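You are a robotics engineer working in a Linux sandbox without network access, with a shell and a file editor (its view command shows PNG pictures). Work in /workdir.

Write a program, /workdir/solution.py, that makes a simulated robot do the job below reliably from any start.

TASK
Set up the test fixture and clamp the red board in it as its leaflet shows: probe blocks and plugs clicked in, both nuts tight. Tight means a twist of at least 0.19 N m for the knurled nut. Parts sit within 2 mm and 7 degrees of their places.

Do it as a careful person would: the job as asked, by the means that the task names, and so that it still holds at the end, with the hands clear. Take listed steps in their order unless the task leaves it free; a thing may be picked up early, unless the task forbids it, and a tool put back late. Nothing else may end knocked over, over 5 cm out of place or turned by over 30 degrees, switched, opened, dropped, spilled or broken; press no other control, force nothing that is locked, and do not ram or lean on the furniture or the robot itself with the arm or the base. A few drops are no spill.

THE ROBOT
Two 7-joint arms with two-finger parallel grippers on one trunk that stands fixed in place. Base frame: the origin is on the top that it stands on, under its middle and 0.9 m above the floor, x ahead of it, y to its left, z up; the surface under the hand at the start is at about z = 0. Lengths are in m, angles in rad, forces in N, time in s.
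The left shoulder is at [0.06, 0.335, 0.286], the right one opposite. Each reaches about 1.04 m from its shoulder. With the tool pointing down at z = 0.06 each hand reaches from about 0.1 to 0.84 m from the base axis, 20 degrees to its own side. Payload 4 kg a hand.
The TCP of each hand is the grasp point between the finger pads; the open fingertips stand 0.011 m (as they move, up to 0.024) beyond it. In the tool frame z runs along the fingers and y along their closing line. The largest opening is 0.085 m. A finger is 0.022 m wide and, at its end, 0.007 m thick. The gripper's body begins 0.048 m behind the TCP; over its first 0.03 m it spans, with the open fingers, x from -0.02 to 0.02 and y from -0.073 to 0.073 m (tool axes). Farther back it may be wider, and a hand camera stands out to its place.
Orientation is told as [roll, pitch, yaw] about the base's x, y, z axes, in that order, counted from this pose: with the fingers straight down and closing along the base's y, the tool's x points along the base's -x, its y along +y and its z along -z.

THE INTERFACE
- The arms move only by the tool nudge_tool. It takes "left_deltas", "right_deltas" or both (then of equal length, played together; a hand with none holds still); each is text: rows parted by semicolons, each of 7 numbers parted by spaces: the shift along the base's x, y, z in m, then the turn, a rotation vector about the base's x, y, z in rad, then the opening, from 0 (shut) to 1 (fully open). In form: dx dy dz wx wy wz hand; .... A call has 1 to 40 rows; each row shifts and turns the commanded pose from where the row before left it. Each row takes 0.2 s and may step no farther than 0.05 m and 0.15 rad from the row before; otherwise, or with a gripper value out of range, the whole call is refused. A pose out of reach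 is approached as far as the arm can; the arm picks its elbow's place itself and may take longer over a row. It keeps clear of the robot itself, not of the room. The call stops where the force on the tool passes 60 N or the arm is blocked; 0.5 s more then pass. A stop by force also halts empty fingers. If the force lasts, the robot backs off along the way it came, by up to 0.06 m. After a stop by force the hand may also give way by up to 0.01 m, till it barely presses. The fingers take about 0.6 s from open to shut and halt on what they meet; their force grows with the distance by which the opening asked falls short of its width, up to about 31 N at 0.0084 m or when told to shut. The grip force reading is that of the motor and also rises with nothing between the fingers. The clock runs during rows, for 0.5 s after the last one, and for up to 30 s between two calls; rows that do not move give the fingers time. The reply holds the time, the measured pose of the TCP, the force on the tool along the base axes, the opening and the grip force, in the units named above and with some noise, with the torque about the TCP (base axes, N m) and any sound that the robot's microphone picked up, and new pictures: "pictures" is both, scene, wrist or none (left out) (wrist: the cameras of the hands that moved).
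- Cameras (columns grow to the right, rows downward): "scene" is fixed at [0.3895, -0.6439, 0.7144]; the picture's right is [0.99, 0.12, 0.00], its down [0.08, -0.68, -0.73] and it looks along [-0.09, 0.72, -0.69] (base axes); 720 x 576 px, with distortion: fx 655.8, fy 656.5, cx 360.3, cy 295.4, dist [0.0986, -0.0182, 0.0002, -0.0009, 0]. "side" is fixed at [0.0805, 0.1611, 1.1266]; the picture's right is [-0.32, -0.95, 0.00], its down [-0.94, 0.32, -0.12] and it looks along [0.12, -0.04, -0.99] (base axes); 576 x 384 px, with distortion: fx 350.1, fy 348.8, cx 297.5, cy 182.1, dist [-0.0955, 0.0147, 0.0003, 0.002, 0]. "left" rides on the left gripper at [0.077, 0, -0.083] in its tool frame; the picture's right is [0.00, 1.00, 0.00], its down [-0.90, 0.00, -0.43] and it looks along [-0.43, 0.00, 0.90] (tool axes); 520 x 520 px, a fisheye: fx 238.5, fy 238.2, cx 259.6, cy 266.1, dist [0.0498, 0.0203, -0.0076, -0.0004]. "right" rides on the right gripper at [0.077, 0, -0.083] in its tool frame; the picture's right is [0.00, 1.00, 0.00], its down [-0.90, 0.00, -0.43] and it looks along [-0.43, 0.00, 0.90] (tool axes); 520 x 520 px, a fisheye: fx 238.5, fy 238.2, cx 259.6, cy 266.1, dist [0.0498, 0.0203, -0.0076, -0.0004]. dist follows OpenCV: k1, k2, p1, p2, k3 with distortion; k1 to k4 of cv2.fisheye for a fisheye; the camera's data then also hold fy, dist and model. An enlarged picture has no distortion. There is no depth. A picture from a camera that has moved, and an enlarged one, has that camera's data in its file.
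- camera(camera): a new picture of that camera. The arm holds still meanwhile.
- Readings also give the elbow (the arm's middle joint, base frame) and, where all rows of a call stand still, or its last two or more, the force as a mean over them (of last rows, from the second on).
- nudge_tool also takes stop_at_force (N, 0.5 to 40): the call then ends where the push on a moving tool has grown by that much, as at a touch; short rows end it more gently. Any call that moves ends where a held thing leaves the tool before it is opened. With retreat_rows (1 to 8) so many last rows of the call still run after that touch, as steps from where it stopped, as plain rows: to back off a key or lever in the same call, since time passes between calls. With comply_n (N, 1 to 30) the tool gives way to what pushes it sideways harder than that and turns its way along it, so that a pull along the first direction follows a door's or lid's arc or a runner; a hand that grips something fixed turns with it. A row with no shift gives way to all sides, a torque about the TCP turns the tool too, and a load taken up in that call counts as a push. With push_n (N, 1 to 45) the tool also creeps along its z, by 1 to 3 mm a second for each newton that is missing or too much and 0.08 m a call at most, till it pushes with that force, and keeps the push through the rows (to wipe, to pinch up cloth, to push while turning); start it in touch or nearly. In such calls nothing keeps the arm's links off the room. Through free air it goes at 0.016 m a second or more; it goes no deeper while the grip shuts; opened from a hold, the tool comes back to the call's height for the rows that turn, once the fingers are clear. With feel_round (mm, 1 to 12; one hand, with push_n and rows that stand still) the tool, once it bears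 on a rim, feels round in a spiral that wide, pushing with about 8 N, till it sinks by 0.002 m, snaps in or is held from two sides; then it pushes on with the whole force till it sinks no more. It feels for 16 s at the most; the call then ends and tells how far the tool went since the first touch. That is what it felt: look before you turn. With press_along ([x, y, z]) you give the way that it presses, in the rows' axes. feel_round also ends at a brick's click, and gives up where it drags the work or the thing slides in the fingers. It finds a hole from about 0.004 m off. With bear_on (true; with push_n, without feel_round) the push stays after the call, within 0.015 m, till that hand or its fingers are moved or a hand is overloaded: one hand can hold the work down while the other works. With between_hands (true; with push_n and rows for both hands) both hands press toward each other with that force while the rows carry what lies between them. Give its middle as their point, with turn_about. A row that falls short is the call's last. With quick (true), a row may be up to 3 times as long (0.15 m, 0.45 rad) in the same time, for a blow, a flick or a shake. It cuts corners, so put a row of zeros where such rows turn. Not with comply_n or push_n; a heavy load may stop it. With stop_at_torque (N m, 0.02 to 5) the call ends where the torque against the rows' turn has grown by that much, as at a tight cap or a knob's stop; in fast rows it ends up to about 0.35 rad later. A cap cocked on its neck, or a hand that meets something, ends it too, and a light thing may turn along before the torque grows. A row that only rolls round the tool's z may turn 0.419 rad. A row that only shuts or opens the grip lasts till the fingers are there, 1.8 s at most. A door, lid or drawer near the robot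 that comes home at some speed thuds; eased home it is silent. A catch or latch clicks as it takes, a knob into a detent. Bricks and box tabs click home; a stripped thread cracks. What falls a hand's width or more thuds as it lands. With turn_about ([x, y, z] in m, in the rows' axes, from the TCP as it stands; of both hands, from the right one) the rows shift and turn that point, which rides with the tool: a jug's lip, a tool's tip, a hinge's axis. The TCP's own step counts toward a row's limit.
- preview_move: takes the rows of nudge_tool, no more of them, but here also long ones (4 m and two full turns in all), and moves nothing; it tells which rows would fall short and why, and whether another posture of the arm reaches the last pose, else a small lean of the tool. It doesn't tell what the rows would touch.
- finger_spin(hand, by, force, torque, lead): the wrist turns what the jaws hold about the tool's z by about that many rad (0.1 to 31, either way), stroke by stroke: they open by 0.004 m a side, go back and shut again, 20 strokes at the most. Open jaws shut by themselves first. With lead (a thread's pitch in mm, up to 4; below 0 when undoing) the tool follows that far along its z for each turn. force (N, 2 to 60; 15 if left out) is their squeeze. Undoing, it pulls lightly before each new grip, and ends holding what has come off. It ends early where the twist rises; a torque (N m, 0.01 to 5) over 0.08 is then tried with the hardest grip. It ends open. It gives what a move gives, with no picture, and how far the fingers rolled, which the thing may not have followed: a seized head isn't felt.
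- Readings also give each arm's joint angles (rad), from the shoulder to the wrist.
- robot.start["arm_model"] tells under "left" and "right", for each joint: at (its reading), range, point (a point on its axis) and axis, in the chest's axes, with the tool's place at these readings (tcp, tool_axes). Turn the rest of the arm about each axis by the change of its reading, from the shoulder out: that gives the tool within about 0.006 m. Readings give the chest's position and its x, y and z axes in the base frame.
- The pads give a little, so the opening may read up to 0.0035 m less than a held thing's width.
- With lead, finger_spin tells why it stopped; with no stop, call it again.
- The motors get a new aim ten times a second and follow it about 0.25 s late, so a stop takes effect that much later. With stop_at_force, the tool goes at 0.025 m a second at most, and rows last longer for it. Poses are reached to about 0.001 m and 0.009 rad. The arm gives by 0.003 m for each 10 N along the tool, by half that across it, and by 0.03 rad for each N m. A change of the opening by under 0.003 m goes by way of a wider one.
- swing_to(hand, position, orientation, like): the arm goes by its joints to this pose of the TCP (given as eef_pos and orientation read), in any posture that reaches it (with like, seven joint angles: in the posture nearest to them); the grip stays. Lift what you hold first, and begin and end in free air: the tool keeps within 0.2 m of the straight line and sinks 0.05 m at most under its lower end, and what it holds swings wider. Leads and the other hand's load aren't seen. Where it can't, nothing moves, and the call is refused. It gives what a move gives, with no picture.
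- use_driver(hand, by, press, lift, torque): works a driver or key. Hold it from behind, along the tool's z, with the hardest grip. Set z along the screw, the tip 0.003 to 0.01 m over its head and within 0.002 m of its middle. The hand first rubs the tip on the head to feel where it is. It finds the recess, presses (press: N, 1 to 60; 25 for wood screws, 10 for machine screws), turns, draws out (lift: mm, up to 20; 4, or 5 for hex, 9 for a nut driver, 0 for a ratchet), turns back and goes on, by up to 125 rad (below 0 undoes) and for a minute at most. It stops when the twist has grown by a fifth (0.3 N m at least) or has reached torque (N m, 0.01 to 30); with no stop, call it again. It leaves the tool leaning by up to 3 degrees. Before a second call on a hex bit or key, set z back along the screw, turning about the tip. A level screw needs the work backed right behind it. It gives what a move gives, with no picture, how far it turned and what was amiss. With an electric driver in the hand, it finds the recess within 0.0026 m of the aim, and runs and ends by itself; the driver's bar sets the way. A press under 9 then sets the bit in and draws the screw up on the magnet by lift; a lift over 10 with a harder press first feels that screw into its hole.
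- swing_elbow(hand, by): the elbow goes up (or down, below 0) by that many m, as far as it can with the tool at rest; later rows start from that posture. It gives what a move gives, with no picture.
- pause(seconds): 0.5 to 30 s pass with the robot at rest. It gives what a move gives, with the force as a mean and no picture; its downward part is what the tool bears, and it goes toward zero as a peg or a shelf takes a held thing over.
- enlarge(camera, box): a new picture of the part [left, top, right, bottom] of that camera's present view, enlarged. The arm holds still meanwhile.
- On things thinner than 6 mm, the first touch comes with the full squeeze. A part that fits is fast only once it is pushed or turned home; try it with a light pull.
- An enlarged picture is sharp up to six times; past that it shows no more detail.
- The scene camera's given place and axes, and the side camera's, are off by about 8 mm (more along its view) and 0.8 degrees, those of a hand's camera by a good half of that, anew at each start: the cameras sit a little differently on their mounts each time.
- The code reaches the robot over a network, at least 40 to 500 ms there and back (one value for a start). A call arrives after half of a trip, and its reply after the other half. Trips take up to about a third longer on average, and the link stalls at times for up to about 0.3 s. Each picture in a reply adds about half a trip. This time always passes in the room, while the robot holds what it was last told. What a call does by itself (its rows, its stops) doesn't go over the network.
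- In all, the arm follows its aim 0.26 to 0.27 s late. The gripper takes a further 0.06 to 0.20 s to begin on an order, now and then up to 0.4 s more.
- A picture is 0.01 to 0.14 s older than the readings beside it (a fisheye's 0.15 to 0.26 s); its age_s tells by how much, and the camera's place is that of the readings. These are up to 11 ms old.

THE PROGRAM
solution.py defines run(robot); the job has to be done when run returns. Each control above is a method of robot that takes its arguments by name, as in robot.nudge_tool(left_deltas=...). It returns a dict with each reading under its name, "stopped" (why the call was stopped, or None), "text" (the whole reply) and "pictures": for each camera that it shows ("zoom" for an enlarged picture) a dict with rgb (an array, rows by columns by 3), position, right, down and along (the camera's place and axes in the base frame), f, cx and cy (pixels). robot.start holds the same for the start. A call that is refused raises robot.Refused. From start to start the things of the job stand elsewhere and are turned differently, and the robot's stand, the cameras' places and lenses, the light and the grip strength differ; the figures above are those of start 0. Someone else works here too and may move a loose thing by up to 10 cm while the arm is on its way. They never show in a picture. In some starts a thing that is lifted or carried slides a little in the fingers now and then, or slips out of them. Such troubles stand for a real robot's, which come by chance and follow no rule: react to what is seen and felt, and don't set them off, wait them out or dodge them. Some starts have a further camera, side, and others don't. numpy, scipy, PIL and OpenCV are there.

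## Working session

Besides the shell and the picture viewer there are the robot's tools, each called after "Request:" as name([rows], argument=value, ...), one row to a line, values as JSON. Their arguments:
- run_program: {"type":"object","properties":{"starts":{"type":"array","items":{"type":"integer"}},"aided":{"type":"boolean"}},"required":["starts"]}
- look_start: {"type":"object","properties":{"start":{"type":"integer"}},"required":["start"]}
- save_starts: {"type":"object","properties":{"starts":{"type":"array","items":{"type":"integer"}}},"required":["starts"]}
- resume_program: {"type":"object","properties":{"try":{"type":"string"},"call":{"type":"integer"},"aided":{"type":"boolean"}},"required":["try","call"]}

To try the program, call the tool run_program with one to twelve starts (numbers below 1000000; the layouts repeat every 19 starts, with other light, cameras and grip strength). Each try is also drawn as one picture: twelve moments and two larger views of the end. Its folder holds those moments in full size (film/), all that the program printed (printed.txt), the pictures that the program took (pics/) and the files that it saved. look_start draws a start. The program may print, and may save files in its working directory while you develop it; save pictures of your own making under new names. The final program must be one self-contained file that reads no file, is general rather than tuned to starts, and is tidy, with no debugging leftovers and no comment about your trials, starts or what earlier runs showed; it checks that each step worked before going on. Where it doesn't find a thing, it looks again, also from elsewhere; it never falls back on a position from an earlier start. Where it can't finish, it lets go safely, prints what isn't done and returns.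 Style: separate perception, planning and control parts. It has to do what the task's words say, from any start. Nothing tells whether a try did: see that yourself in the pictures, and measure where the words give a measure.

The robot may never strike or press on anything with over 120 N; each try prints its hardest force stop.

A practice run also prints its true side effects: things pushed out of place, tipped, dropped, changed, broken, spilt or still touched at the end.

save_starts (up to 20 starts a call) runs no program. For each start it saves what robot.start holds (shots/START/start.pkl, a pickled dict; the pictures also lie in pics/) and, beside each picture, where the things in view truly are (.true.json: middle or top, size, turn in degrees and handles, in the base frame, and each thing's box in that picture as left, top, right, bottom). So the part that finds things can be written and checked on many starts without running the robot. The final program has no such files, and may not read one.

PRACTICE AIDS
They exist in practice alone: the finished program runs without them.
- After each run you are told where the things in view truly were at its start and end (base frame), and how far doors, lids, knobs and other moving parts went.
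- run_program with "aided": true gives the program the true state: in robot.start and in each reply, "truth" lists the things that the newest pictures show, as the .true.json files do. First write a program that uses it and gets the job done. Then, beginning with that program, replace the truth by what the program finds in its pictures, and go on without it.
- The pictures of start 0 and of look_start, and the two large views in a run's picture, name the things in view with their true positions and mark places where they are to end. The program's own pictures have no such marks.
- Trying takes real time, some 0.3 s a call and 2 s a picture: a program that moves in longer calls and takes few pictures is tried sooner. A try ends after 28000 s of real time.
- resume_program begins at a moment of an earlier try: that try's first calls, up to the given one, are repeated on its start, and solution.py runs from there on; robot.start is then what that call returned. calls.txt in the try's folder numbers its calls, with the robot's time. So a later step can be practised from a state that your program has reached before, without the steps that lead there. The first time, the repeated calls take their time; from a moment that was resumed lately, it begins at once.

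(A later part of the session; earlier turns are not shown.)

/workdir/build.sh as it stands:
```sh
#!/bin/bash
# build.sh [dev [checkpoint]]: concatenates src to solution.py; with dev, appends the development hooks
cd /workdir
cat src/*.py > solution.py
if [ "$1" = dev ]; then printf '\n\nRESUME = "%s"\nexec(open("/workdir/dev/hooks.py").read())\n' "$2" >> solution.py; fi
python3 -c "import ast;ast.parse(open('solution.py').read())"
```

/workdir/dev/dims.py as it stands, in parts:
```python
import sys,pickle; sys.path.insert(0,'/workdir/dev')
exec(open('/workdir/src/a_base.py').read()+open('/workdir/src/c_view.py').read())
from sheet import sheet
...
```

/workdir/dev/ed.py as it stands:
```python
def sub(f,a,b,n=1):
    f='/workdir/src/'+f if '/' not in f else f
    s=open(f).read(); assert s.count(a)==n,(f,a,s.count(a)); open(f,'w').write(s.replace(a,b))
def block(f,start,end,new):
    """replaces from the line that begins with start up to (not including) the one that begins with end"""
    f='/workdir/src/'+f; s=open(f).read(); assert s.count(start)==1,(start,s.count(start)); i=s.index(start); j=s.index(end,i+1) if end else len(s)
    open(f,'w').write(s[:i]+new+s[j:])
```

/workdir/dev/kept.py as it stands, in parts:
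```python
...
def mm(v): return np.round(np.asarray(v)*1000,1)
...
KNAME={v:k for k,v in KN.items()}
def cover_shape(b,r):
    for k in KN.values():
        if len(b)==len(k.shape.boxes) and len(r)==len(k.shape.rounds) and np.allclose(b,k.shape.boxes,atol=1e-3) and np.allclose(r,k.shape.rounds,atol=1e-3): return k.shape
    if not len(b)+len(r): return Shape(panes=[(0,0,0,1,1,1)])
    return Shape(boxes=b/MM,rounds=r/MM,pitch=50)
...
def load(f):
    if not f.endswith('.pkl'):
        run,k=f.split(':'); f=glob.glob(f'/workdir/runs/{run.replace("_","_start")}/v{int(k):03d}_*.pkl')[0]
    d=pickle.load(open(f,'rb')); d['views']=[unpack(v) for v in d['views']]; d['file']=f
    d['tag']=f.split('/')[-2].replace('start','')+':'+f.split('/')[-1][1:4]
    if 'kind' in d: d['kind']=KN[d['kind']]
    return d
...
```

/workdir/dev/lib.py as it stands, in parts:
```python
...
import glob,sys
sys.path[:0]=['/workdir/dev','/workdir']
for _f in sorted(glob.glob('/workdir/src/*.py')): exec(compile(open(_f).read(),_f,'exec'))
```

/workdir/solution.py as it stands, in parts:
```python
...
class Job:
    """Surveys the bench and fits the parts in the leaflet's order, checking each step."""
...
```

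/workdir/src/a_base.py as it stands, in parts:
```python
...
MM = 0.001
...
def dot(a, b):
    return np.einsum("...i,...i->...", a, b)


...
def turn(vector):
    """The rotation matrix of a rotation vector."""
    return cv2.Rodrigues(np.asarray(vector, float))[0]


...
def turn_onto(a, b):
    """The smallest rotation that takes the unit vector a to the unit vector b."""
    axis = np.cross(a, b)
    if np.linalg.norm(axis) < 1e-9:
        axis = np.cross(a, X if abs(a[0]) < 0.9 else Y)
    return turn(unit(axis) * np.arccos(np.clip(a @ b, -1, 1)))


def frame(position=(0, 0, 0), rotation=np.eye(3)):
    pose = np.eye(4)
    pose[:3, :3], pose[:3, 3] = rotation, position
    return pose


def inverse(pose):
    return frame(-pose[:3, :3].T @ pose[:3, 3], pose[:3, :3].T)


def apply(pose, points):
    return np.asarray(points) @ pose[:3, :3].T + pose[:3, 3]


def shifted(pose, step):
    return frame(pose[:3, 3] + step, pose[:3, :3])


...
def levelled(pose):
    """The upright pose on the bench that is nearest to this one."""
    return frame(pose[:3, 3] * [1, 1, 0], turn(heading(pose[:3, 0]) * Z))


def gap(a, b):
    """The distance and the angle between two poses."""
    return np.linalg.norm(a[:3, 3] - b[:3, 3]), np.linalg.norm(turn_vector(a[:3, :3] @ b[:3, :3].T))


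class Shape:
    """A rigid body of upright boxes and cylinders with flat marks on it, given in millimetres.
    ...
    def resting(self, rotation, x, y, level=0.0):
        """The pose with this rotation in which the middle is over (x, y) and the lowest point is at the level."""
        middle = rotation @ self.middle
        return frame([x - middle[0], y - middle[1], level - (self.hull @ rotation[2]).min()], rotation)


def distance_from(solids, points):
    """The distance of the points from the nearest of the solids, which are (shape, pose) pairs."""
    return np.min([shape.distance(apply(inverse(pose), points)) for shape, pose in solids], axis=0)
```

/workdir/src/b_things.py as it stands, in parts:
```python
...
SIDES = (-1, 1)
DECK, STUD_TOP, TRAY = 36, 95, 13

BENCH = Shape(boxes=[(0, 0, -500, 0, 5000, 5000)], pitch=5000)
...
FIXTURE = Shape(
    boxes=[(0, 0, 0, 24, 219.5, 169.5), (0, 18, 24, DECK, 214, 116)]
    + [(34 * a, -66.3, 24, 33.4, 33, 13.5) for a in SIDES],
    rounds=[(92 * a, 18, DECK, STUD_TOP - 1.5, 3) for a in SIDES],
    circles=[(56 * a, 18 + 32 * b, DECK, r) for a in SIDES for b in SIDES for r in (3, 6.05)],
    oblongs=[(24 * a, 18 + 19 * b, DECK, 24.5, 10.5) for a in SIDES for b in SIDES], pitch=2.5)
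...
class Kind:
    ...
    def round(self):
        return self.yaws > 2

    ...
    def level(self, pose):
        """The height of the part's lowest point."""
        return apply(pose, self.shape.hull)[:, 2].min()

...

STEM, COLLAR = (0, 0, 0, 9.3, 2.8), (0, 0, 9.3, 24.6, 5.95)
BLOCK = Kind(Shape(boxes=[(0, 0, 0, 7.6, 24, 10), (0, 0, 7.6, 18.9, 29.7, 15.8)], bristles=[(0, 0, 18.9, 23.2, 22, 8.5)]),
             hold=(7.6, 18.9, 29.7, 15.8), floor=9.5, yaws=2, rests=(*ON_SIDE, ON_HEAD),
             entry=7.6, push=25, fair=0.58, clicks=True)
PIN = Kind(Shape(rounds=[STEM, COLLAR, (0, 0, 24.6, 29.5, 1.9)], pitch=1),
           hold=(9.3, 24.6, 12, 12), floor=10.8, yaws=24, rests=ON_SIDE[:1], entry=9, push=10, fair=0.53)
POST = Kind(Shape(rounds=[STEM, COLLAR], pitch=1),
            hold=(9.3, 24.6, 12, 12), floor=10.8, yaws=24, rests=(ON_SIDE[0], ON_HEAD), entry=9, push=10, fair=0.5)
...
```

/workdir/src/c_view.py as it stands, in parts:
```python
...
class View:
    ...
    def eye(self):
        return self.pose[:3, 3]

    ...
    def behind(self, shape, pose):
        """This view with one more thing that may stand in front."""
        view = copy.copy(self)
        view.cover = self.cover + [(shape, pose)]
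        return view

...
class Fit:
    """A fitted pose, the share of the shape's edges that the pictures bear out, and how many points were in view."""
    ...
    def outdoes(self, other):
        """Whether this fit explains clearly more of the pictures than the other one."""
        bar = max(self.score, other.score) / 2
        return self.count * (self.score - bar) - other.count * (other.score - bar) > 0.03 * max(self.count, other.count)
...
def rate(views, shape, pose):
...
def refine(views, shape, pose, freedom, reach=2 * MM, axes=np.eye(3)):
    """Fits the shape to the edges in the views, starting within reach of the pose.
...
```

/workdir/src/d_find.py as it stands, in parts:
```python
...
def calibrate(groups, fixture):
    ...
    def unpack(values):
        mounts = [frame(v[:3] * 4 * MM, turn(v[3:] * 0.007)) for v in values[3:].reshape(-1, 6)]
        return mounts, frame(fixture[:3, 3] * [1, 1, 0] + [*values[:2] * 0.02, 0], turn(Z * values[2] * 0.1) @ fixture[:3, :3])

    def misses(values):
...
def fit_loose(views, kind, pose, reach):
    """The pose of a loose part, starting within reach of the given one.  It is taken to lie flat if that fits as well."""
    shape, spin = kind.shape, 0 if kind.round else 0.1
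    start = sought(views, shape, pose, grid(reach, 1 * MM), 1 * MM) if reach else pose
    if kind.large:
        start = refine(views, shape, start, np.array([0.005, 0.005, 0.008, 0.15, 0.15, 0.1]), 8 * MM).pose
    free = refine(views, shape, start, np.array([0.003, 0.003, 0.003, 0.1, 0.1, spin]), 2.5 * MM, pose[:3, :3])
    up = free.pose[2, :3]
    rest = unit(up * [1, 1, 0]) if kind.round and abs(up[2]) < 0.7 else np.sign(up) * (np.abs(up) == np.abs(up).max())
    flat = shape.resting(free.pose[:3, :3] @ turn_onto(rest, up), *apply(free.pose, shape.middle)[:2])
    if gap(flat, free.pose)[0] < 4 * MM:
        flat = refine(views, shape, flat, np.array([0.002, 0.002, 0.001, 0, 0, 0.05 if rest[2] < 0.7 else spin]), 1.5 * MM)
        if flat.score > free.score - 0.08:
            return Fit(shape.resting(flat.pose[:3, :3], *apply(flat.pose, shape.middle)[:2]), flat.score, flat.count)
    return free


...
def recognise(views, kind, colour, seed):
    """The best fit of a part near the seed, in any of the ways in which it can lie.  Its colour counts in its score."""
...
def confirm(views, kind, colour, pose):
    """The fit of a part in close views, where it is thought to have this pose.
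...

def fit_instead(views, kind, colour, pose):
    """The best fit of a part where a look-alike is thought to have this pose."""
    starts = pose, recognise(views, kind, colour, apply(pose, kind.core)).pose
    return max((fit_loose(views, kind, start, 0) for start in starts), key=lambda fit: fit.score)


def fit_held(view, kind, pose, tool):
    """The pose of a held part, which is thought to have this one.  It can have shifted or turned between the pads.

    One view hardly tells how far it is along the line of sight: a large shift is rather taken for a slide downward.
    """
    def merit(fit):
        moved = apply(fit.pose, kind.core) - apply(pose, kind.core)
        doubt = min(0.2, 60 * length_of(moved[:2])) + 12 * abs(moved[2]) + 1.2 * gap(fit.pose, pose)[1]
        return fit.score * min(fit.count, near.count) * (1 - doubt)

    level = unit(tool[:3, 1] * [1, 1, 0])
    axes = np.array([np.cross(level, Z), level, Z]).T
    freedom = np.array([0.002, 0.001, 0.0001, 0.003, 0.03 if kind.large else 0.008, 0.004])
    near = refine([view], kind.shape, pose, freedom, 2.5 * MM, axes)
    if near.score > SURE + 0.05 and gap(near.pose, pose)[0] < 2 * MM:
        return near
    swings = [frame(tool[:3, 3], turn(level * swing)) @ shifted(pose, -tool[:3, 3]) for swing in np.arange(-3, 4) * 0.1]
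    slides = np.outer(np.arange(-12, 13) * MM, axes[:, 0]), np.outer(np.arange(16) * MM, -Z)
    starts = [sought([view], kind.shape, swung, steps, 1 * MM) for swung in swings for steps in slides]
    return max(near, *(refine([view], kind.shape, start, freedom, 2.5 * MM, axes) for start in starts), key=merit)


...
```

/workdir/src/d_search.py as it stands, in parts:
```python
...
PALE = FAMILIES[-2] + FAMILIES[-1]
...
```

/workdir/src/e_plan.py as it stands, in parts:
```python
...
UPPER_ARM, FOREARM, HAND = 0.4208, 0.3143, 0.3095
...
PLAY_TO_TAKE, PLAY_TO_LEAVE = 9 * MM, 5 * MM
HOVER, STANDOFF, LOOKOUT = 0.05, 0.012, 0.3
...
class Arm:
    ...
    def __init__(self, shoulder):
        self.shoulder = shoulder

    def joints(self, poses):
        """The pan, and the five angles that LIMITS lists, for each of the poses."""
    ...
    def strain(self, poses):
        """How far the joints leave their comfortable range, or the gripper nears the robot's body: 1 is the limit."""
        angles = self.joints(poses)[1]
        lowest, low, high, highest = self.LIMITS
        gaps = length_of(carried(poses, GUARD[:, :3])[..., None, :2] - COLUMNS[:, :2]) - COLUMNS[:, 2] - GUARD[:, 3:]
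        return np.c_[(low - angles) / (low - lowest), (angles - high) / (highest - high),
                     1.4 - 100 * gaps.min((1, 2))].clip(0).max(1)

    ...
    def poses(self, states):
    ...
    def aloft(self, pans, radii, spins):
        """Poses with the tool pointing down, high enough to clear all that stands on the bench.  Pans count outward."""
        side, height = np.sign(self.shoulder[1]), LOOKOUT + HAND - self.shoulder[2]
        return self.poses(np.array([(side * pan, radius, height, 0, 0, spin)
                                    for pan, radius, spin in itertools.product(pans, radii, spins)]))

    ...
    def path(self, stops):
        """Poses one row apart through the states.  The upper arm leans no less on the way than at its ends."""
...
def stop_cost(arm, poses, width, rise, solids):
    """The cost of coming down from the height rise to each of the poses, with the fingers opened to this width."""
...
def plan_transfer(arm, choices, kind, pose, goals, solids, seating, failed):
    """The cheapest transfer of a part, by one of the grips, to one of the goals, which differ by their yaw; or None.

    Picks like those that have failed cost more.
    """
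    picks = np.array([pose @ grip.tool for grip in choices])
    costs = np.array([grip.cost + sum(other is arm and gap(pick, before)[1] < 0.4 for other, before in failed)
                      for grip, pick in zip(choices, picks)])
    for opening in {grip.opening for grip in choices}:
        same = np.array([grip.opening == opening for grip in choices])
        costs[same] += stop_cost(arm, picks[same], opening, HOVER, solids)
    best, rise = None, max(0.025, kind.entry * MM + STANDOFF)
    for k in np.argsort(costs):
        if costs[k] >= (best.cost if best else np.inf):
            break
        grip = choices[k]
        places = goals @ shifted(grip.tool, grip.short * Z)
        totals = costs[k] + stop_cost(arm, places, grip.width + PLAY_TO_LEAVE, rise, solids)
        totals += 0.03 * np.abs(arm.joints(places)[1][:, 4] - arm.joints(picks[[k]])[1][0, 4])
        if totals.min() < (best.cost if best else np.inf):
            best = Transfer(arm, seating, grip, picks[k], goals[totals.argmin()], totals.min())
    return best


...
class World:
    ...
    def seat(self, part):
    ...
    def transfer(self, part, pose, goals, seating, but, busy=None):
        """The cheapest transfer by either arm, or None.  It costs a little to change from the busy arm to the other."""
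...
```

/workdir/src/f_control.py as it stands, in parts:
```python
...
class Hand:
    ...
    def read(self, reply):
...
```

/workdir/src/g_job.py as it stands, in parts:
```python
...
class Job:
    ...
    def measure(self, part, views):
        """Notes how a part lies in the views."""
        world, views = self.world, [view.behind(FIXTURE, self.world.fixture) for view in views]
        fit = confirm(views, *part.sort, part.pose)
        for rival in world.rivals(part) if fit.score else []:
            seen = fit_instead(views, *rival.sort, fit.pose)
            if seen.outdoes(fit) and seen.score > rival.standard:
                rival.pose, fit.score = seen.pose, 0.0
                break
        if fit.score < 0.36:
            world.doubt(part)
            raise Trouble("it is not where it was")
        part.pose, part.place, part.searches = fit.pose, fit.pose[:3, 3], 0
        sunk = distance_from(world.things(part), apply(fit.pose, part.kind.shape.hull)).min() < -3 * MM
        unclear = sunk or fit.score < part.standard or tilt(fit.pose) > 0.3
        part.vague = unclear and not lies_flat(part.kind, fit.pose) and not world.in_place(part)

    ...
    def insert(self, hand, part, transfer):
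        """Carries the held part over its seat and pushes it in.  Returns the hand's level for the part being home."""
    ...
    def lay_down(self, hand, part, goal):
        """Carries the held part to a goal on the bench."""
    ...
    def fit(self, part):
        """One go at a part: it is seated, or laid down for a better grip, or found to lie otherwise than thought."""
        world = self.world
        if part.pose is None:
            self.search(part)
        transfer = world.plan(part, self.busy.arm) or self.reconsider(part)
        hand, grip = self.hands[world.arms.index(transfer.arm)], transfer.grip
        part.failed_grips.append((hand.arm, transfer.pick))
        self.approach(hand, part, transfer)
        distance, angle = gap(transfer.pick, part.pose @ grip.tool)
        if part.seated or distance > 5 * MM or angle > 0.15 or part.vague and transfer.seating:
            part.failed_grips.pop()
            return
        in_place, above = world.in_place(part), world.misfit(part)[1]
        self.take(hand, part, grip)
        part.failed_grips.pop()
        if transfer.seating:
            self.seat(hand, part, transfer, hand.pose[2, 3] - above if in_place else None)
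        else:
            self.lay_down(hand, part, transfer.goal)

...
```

```bash
cd /workdir/dev && cat > /tmp/e1.py <<'E'
import sys; sys.path.insert(0,'/workdir/dev')
from ed import *
sub('e_plan.py','''        """How far the joints leave their comfortable range, or the gripper nears the robot's body: 1 is the limit."""
        angles = self.joints(poses)[1]
''','''        """How far the joints leave their comfortable range, or the arm nears the robot's body: 1 is the limit."""
        pan, angles = self.joints(poses)
''')
sub('e_plan.py','''                     1.4 - 100 * gaps.min((1, 2))].clip(0).max(1)''','''                     (-self.outward * pan - 1.4) / 0.3, 1.4 - 100 * gaps.min((1, 2))].clip(0).max(1)''')
sub('e_plan.py','''        self.shoulder = shoulder

''','''        self.shoulder, self.outward = shoulder, np.sign(shoulder[1])

''')
sub('e_plan.py','''        side, height = np.sign(self.shoulder[1]), LOOKOUT + HAND - self.shoulder[2]
        return self.poses(np.array([(side * pan, radius, height, 0, 0, spin)
''','''        return self.poses(np.array([(self.outward * pan, radius, LOOKOUT + HAND - self.shoulder[2], 0, 0, spin)
''')
sub('e_plan.py','''    Picks like those that have failed cost more.
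    """
    picks = np.array([pose @ grip.tool for grip in choices])
    costs = np.array([grip.cost + sum(other is arm and gap(pick, before)[1] < 0.4 for other, before in failed)
                      for grip, pick in zip(choices, picks)])
''','''    It costs more to hold the tool as in one of the failed (arm, pose) pairs.
    """
    def setbacks(poses):
        return sum(dot(poses[:, :3, :3], before[:3, :3]).sum(1) > 1 + 2 * np.cos(0.4) for other, before in failed if other is arm)

    picks = np.array([pose @ grip.tool for grip in choices])
    costs = np.array([grip.cost for grip in choices]) + setbacks(picks)
''')
sub('e_plan.py','''        totals = costs[k] + stop_cost(arm, places, grip.width + PLAY_TO_LEAVE, rise, solids)
''','''        totals = costs[k] + stop_cost(arm, places, grip.width + PLAY_TO_LEAVE, rise, solids) + 0.5 * setbacks(places)
''')
sub('g_job.py','''        part.failed_grips.pop()
        if transfer.seating:
            self.seat(hand, part, transfer, hand.pose[2, 3] - above if in_place else None)
        else:
            self.lay_down(hand, part, transfer.goal)
''','''        part.failed_grips[-1] = hand.arm, transfer.goal @ grip.tool
        if transfer.seating:
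            self.seat(hand, part, transfer, hand.pose[2, 3] - above if in_place else None)
        else:
            self.lay_down(hand, part, transfer.goal)
        part.failed_grips.pop()
''')
# the pin's tip
sub('b_things.py','''STEM, COLLAR = (0, 0, 0, 9.3, 2.8), (0, 0, 9.3, 24.6, 5.95)''','''STEM, COLLAR, TIP = (0, 0, 0, 9.3, 2.8), (0, 0, 9.3, 24.6, 5.95), (0, 0, 24.6, 29.5, 1.9)
PIN_TIP = Shape(rounds=[TIP], pitch=0.5)''')
sub('b_things.py','''rounds=[STEM, COLLAR, (0, 0, 24.6, 29.5, 1.9)]''','''rounds=[STEM, COLLAR, TIP]''')
block('d_find.py','def fit_instead(','def fit_held(','''def fit_instead(views, kind, colour, supposed, fit):
    """The fit of a look-alike, if the views show it rather than the supposed kind of part with this fit; or else None.

    A pin differs from a post by no more than its tip, so that decides between the two.
    """
    starts = fit.pose, recognise(views, kind, colour, apply(fit.pose, kind.core)).pose
    other = max((fit_loose(views, kind, start, 0) for start in starts), key=lambda each: each.score)
    if {kind, supposed} != {PIN, POST} or gap(other.pose, fit.pose)[0] > 4 * MM:
        return other if other.outdoes(fit) else None
    pose = other.pose if kind is PIN else fit.pose
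    tip = rate([view.behind(POST.shape, pose @ frame(-0.8 * MM * Z)) for view in views], PIN_TIP, pose)
    return other if tip.count > 25 and (tip.score > 0.45 if kind is PIN else tip.score < 0.25) else None


''')
sub('g_job.py','''            seen = fit_instead(views, *rival.sort, fit.pose)
            if seen.outdoes(fit) and seen.score > rival.standard:''','''            seen = fit_instead(views, *rival.sort, part.kind, fit)
            if seen and seen.score > rival.standard:''')
# resting on the fixture
sub('b_things.py','DECK, STUD_TOP, TRAY = 36, 95, 13','LEDGE, DECK, STUD_TOP, TRAY = 24, 36, 95, 13')
sub('b_things.py','''    boxes=[(0, 0, 0, 24, 219.5, 169.5), (0, 18, 24, DECK, 214, 116)]
    + [(34 * a, -66.3, 24, 33.4, 33, 13.5) for a in SIDES],''','''    boxes=[(0, 0, 0, LEDGE, 219.5, 169.5), (0, 18, LEDGE, DECK, 214, 116)]
    + [(34 * a, -66.3, LEDGE, 33.4, 33, 13.5) for a in SIDES],''')
sub('d_find.py','''    flat = shape.resting(free.pose[:3, :3] @ turn_onto(rest, up), *apply(free.pose, shape.middle)[:2])
    if gap(flat, free.pose)[0] < 4 * MM:
''','''    level = min((0, LEDGE * MM, DECK * MM), key=lambda height: abs(height - kind.level(free.pose)))
    flat = shape.resting(free.pose[:3, :3] @ turn_onto(rest, up), *apply(free.pose, shape.middle)[:2], level)
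    borne = not level or abs(distance_from(views[-1].cover + [(BENCH, np.eye(4))], apply(flat, shape.hull)).min()) < 1.5 * MM
    if borne and gap(flat, free.pose)[0] < 4 * MM:
''')
sub('d_find.py','''            return Fit(shape.resting(flat.pose[:3, :3], *apply(flat.pose, shape.middle)[:2]), flat.score, flat.count)''',
'''            return Fit(shifted(flat.pose, (level - kind.level(flat.pose)) * Z), flat.score, flat.count)''')
E
python3 /tmp/e1.py && cd /workdir && cat dev/lib.py | head -20 && grep -n "fit_loose(" src/*.py | wc -l && awk 'length>126' src/*.py | cut -c1-60
```

```text
"""loads the src files into one namespace (development only)"""
import glob,sys
sys.path[:0]=['/workdir/dev','/workdir']
for _f in sorted(glob.glob('/workdir/src/*.py')): exec(compile(open(_f).read(),_f,'exec'))
6
        return mounts, frame(fixture[:3, 3] * [1, 1, 0] + [*
        return sum(dot(poses[:, :3, :3], before[:3, :3]).sum
```

```bash
cd /workdir/dev && cat > /tmp/e2.py <<'E'
import sys; sys.path.insert(0,'/workdir/dev')
from ed import *
sub('e_plan.py','''        return sum(dot(poses[:, :3, :3], before[:3, :3]).sum(1) > 1 + 2 * np.cos(0.4) for other, before in failed if other is arm)
''','''        traces = [dot(poses[:, :3, :3], before[:3, :3]).sum(1) for other, before in failed if other is arm]
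        return sum(trace > 1 + 2 * np.cos(0.4) for trace in traces)
''')
sub('d_find.py','''        return mounts, frame(fixture[:3, 3] * [1, 1, 0] + [*values[:2] * 0.02, 0], turn(Z * values[2] * 0.1) @ fixture[:3, :3])
''','''        return mounts, levelled(fixture @ frame([*values[:2] * 0.02, 0], turn(Z * values[2] * 0.1)))
''')
E
python3 /tmp/e2.py; cat > t31.py <<'E'
from kept import *
from multiprocessing import Pool
def one(f):
    d=load(f); k=d['kind']; v=d['views']; out=[]
    on=k.level(d['fit'])>0.019
    if k not in (PIN,POST) and not on: return []
    T=d['truth']; T=T['things'] if isinstance(T,dict) else T
    def err(p):
        if not T: return '?'
        m=apply(p,k.shape.middle); t=min(T,key=lambda t:np.linalg.norm(t['centre']-m)); return f"{t['name'][:5]}{mm(t['centre']-m)}"
    fit=confirm(v,k,d['colour'],d['pose'])
    if on and fit.score>0.36 and gap(fit.pose,d['fit'])[0]>0.3*MM: out.append(f"{d['tag']} {KNAME[k]} lvl {mm(k.level(d['fit']))}->{mm(k.level(fit.pose))} {err(d['fit'])}->{err(fit.pose)} {fit.score:.2f}")
    if k in (PIN,POST) and fit.score:
        for sort in PALE:
            if sort[0] is not k:
                s=fit_instead(v,*sort,k,fit)
                if s and s.score>sort[0].fair: out.append(f"   SWAP {d['tag']} {KNAME[k]} {fit.score:.2f} -> {KNAME[sort[0]]} {s.score:.2f} {err(s.pose)}")
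    return out
if __name__=='__main__':
    fs=sorted(f for r in ('020','021','023') for f in glob.glob(f'/workdir/runs/{r}_*/v*_confirm.pkl'))
    with Pool(2) as P:
        for r in P.imap(one,fs,4):
            for l in r: print(l,flush=True)
E
OMP_NUM_THREADS=1 timeout 570 python3 t31.py
```

```text
020_35:012 block lvl 19.1->23.3 probe[-0.9 -0.4  6.1]->probe[-2.9  1.1  2.7] 0.70
020_35:013 block lvl 21.4->26.5 probe[-6.1  0.7  3.5]->probe[-1.5  1.  -0.6] 0.70
020_35:022 block lvl 25.3->26.0 probe[-4.5  3.6  7. ]->probe[-4.2  2.1  6.6] 0.45
020_35:025 block lvl 32.7->33.7 probe[-2.4  1.2  2.7]->probe[-0.3  1.2  0. ] 0.71
021_21:123 sleeve lvl 26.3->24.0 stop [ 0.8  0.9 -0.3]->stop [0.8 0.9 2.1] 0.81
   SWAP 021_54:091 post 0.37 -> plug 0.61 locat[93.4 24.6 36. ]
   SWAP 021_54:092 post 0.46 -> plug 0.59 locat[95.1 25.6 30.7]
   SWAP 021_54:093 post 0.37 -> plug 0.57 locat[90.1 23.2 36. ]
   SWAP 021_54:094 post 0.41 -> plug 0.56 locat[92.2 24.8 36. ]
   SWAP 021_54:095 post 0.53 -> plug 0.65 locat[95.1 23.8 37.6]
   SWAP 021_54:096 post 0.51 -> plug 0.59 locat[94.6 23.9 30.7]
   SWAP 021_54:097 post 0.51 -> plug 0.65 locat[95.1 23.8 36.7]
   SWAP 021_54:098 post 0.43 -> plug 0.56 locat[96.5 22.8 42.8]
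   SWAP 021_54:099 post 0.52 -> plug 0.59 locat[92.2 22.3 34.4]
   SWAP 021_54:100 post 0.54 -> plug 0.66 locat[95.4 21.5 35.8]
   SWAP 021_54:102 post 0.39 -> plug 0.62 locat[95.3 20.1 36. ]
   SWAP 021_54:103 post 0.51 -> plug 0.55 locat[93.4 21.1 34.4]
   SWAP 021_54:104 post 0.51 -> plug 0.68 locat[93.4 19.3 36. ]
   SWAP 021_54:105 post 0.45 -> plug 0.55 locat[95.1 19.3 36. ]
023_21:010 block lvl 36.8->36.0 probe[-0.4  0.2 -0.9]->probe[-0.1  0.8  0.1] 0.70
023_24:013 block lvl 37.1->36.0 probe[-0.6 -1.1 -1. ]->probe[-0.8 -1.   0.4] 0.79
023_24:029 pin lvl 24.6->24.0 locat[2.6 0.8 1.2]->locat[2.1 0.4 2.1] 0.69
   SWAP 023_24:029 pin 0.69 -> post 0.71 locat[2.  0.3 2.1]
023_24:030 pin lvl 26.3->24.0 locat[ 0.2 -0.9 -0.5]->locat[ 0.4 -1.2  2.1] 0.71
023_24:031 pin lvl 26.6->24.0 locat[ 0.2 -0.9 -1. ]->locat[ 0.8 -1.2  2.1] 0.67
   SWAP 023_24:032 pin 0.56 -> post 0.72 suppo[ 1.3 -0.5 -2.8]
   SWAP 023_24:033 pin 0.54 -> post 0.69 suppo[ 0.9 -0.3 -2.8]
023_24:034 pin lvl 27.5->24.0 locat[ 0.  -1.1 -1.6]->locat[ 0.  -1.1  2.1] 0.71
   SWAP 023_24:034 pin 0.71 -> post 0.76 locat[ 0.  -1.3 -1.5]
023_24:035 pin lvl 24.4->24.0 locat[ 1.8 -1.2  1.3]->locat[ 1.3 -0.9  2.1] 0.71
   SWAP 023_24:048 pin 0.26 -> plug 0.46 locat[ -14.7 -107.4   16.8]
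023_48:040 pin lvl 36.1->36.0 locat[ 0.4 -0.3 -0.5]->locat[ 0.5 -0.1  0.1] 0.68
```

```bash
cd /workdir/dev && cat > t32.py <<'E'
from kept import *
fs=sorted(glob.glob('/workdir/runs/023_*/v*_fixture.pkl'))[::6]
res={}
for f in fs:
    d=load(f)
    for h,(L,W) in [(24,(219.5,169.5)),(25,(219.5,169.5)),(26,(219.5,169.5)),(26,(218,168)),(26,(217,167)),(26,(220,170))]:
        S=Shape(boxes=[(0,0,0,h,L,W),(0,18,h,DECK,214,116)]+[(34*a,-66.3,h,33.4,33,13.5) for a in SIDES],rounds=[(92*a,18,DECK,STUD_TOP-1.5,3) for a in SIDES],
            circles=[(56*a,18+32*b,DECK,r) for a in SIDES for b in SIDES for r in (3,6.05)],oblongs=[(24*a,18+19*b,DECK,24.5,10.5) for a in SIDES for b in SIDES],pitch=2.5)
        r=refine(d['views'],S,d['fit'],np.array([0.002,0.002,0.12*MM,0.0005,0.0005,0.014]),3*MM); res.setdefault((h,L),[]).append((r.score,r.score*r.count,*mm((inverse(d['fit'])@r.pose)[:2,3])))
for k,v in res.items(): v=np.array(v); print(k,len(v),v.mean(0).round(3),v[:,2:].std(0))
E
OMP_NUM_THREADS=1 python3 t32.py
```

```text
(24, 219.5) 21 [  0.69 168.86   0.    -0.01] [0.03 0.05]
(25, 219.5) 21 [  0.69 167.93  -0.02   0.01] [0.17 0.13]
(26, 219.5) 21 [  0.66 159.98  -0.08   0.03] [0.33 0.18]
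(26, 218) 21 [  0.68 162.9   -0.15   0.04] [0.37 0.24]
(26, 217) 21 [  0.65 157.31  -0.12   0.13] [0.31 0.29]
(26, 220) 21 [  0.64 155.96  -0.07   0.05] [0.31 0.17]
```

```bash
cd /workdir/dev && cat > /tmp/e3.py <<'E'
import sys; sys.path.insert(0,'/workdir/dev')
from ed import *
sub('b_things.py','LEDGE, DECK, STUD_TOP, TRAY = 24, 36, 95, 13','LEDGE, DECK, STUD_TOP, TRAY = 26, 36, 95, 13')
sub('b_things.py','''    boxes=[(0, 0, 0, LEDGE, 219.5, 169.5), (0, 18, LEDGE, DECK, 214, 116)]
    + [(34 * a, -66.3, LEDGE, 33.4, 33, 13.5) for a in SIDES],
''','''    boxes=[(0, 0, 0, 24, 219.5, 169.5), (0, 18, 24, DECK, 214, 116)]
    + [(34 * a, -66.3, 24, 33.4, 33, 13.5) for a in SIDES],
    fillings=[(0, 0, 24, LEDGE, 216, 166)],
''')
import re
for f in ('a_base.py','b_things.py'):
    s=open('/workdir/src/'+f).read().replace('bristles','fillings'); open('/workdir/src/'+f,'w').write(s)
sub('d_find.py','''    pose = other.pose if kind is PIN else fit.pose
    tip = rate([view.behind(POST.shape, pose @ frame(-0.8 * MM * Z)) for view in views], PIN_TIP, pose)
''','''    tip = max((rate([view.behind(POST.shape, pose @ frame(-0.8 * MM * Z)) for view in views], PIN_TIP, pose)
               for pose in (fit.pose, other.pose)), key=lambda each: each.score)
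''')
sub('/workdir/dev/kept.py','''    if not len(b)+len(r): return''','''    if len(b)==4 and len(r)==2: return FIXTURE
    if not len(b)+len(r): return''')
E
python3 /tmp/e3.py; sed -i 's/for r in (.020.,.021.,.023.)/for r in ("023",)/' t31.py; OMP_NUM_THREADS=1 timeout 570 python3 t31.py; grep -n "fillings" ../src/a_base.py | cut -c1-140
```

```text
023_21:010 block lvl 36.8->36.0 probe[-0.4  0.2 -0.9]->probe[-0.1  0.8  0.1] 0.70
023_24:013 block lvl 37.1->36.0 probe[-0.6 -1.1 -1. ]->probe[-0.8 -1.   0.4] 0.79
023_24:029 pin lvl 24.6->26.0 locat[2.6 0.8 1.2]->locat[1.9 0.3 0.1] 0.69
023_24:030 pin lvl 26.3->26.0 locat[ 0.2 -0.9 -0.5]->locat[ 0.3 -1.1  0.1] 0.71
023_24:031 pin lvl 26.6->26.0 locat[ 0.2 -0.9 -1. ]->locat[ 0.8 -1.2  0.1] 0.67
   SWAP 023_24:032 pin 0.56 -> post 0.72 suppo[ 1.3 -0.5 -2.8]
   SWAP 023_24:033 pin 0.54 -> post 0.69 suppo[ 0.9 -0.3 -2.8]
023_24:034 pin lvl 27.5->26.0 locat[ 0.  -1.1 -1.6]->locat[ 0.  -1.1  0.1] 0.71
023_24:035 pin lvl 24.4->26.0 locat[ 1.8 -1.2  1.3]->locat[ 1.3 -0.9  0.1] 0.71
   SWAP 023_24:048 pin 0.26 -> plug 0.46 locat[ -14.7 -107.4   16.8]
023_48:040 pin lvl 36.1->36.0 locat[ 0.4 -0.3 -0.5]->locat[ 0.5 -0.1  0.1] 0.68
94:    boxes, panes, fillings: (x, y, foot, top, length, width); panes are see-through, and fillings also have no edges.
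99:    def __init__(self, boxes=(), rounds=(), panes=(), fillings=(), circles=(), oblongs=(), pitch=1.5):
100:        self.boxes, self.panes, self.fillings = (np.reshape(b, (-1, 6)) * MM for b in (boxes, panes, fillings))
103:        pieces, hull = [], [self._corners(x, y, top, length, width) for x, y, _, top, length, width in self.fillings]
169:                    for b in [*self.boxes, *self.panes, *self.fillings]]
```

```bash
cd /workdir && ls runs/023_start24/ck3*.pkl && python3 dev/undef.py | grep -v "unused in"; cat exp.sh; sed -i 's/^DROPS=.*/DROPS=0/' dev/hooks_now.py; cd dev; (OMP_NUM_THREADS=1 nohup nice -n 15 python3 t23.py 1 8 12 14 15 > /tmp/t23_1.txt 2>&1 &)
```

```text
runs/023_start24/ck319.pkl
runs/023_start24/ck378.pkl
runs/023_start24/ck388.pkl
undefined []
unused ['run']
long lines []
#!/bin/bash
# exp.sh file [checkpoint]: dev build with an experiment exec'd after the hooks
cd /workdir; ./build.sh dev "$2"; printf 'exec(open("/workdir/dev/%s").read())\n' "$1" >> solution.py
```

```bash
cd /workdir && ./build.sh dev /workdir/runs/023_start24/ck319.pkl && cat >> solution.py <<'E'
_fit0=Job.fit
def _fit1(job,part):
    if part.kind is POST: raise KeyboardInterrupt
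    _fit0(job,part)
Job.fit=_fit1
_work0=Job.work
def _work1(job):
    try: _work0(job)
    except KeyboardInterrupt: pass
Job.work=_work1
Job.GOES=14
E
```

```text
(no output)
```

Request:
resume_program(try="023_start24", call=319, aided=true)

```text
start 24: the program ran to its end; ended at 787 s after 120 calls; force stops 0; side effects: none; picture: runs/024_start24/film.png
truly, at the start (base frame, m): test fixture middle [0.362, 0.23, 0.047], turned -90.0 degrees; locating pin middle [0.241, 0.267, 0.016], turned -58.0 degrees; support post middle [0.533, 0.18, 0.012], turned -172.0 degrees; stop sleeve middle [0.194, 0.301, 0.02], turned -37.0 degrees; locating pin middle [0.237, 0.347, 0.016], turned 103.0 degrees; support post middle [0.192, 0.588, 0.012], turned 79.0 degrees; stop sleeve middle [0.502, 0.222, 0.02], turned -176.0 degrees; sensor board middle [0.281, 0.002, 0.02], turned -95.0 degrees; pressure plate middle [0.455, -0.035, 0.026], turned -58.0 degrees; probe block middle [0.504, 0.322, 0.012], turned -132.0 degrees; probe block middle [0.175, 0.358, 0.012], turned -34.0 degrees; probe block middle [0.174, 0.123, 0.012], turned 137.0 degrees; probe block middle [0.546, 0.52, 0.012], turned 105.0 degrees; knurled nut middle [0.286, 0.569, 0.008], turned -169.0 degrees; knurled nut middle [0.247, 0.221, 0.008], turned -159.0 degrees; coding plug middle [0.07, 0.133, 0.016], turned -93.0 degrees
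truly, at the end (base frame, m): test fixture middle [0.362, 0.23, 0.047], turned -90.0 degrees; locating pin middle [0.348, 0.286, 0.043], turned -166.0 degrees; support post middle [0.533, 0.18, 0.012], turned -172.0 degrees; stop sleeve middle [0.194, 0.301, 0.02], turned -37.0 degrees; locating pin middle [0.412, 0.174, 0.043], turned 88.0 degrees; support post middle [0.192, 0.588, 0.012], turned 79.0 degrees; stop sleeve middle [0.502, 0.222, 0.02], turned -176.0 degrees; sensor board middle [0.281, 0.002, 0.02], turned -95.0 degrees; pressure plate middle [0.455, -0.035, 0.026], turned -58.0 degrees; probe block middle [0.399, 0.254, 0.04], turned -90.0 degrees; probe block middle [0.082, 0.453, 0.008], turned -36.0 degrees; probe block middle [0.315, 0.528, 0.021], turned -75.0 degrees; probe block middle [0.518, 0.401, 0.012], turned 97.0 degrees; knurled nut middle [0.286, 0.569, 0.008], turned -169.0 degrees; knurled nut middle [0.247, 0.221, 0.008], turned -159.0 degrees; coding plug middle [0.07, 0.133, 0.016], turned -93.0 degrees
Not done: back support post, front support post, red board, left stop sleeve, right stop sleeve, pressure plate, left knurled nut, right knurled nut, purple plug, white plug.
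```

```bash
cd /workdir && cat /tmp/t23_1.txt | cut -c1-200; sed -i 's/^DROPS=.*/DROPS=0.3/' dev/hooks_now.py; ./build.sh dev; cp -r src bak/src_025; df -h /workdir | tail -1
```

```text
8/1 rows 1464 79s
12/1 rows 1595 116s
  nut[405  13]t90 L>1.6/9/9 R>1.3/63/27 STRAIN right 1.09@5/25 [ 1.01  0.94 -0.77  2.    2.33] R0.1/0/0
14/1 rows 1502 137s
  block[209 381]t180 R>0.3/9/9 L>2.4/45/45 R>3.3/63/27 STRAIN right 1.02@6/28 [ 0.83  1.96  2.02  0.9  -2.77] R0.2/0/0
15/1 rows 1818 100s
  plug[109 108]t180 R>0.2/9/9 L>2.4/63/27 L>3.1/63/27 STRAIN left 1.01@18/68 [ 0.48  2.41 -0.77  1.25  2.9 ] R0.4/0/0
/dev/vda        252G  5.5G   76G   7% /
```

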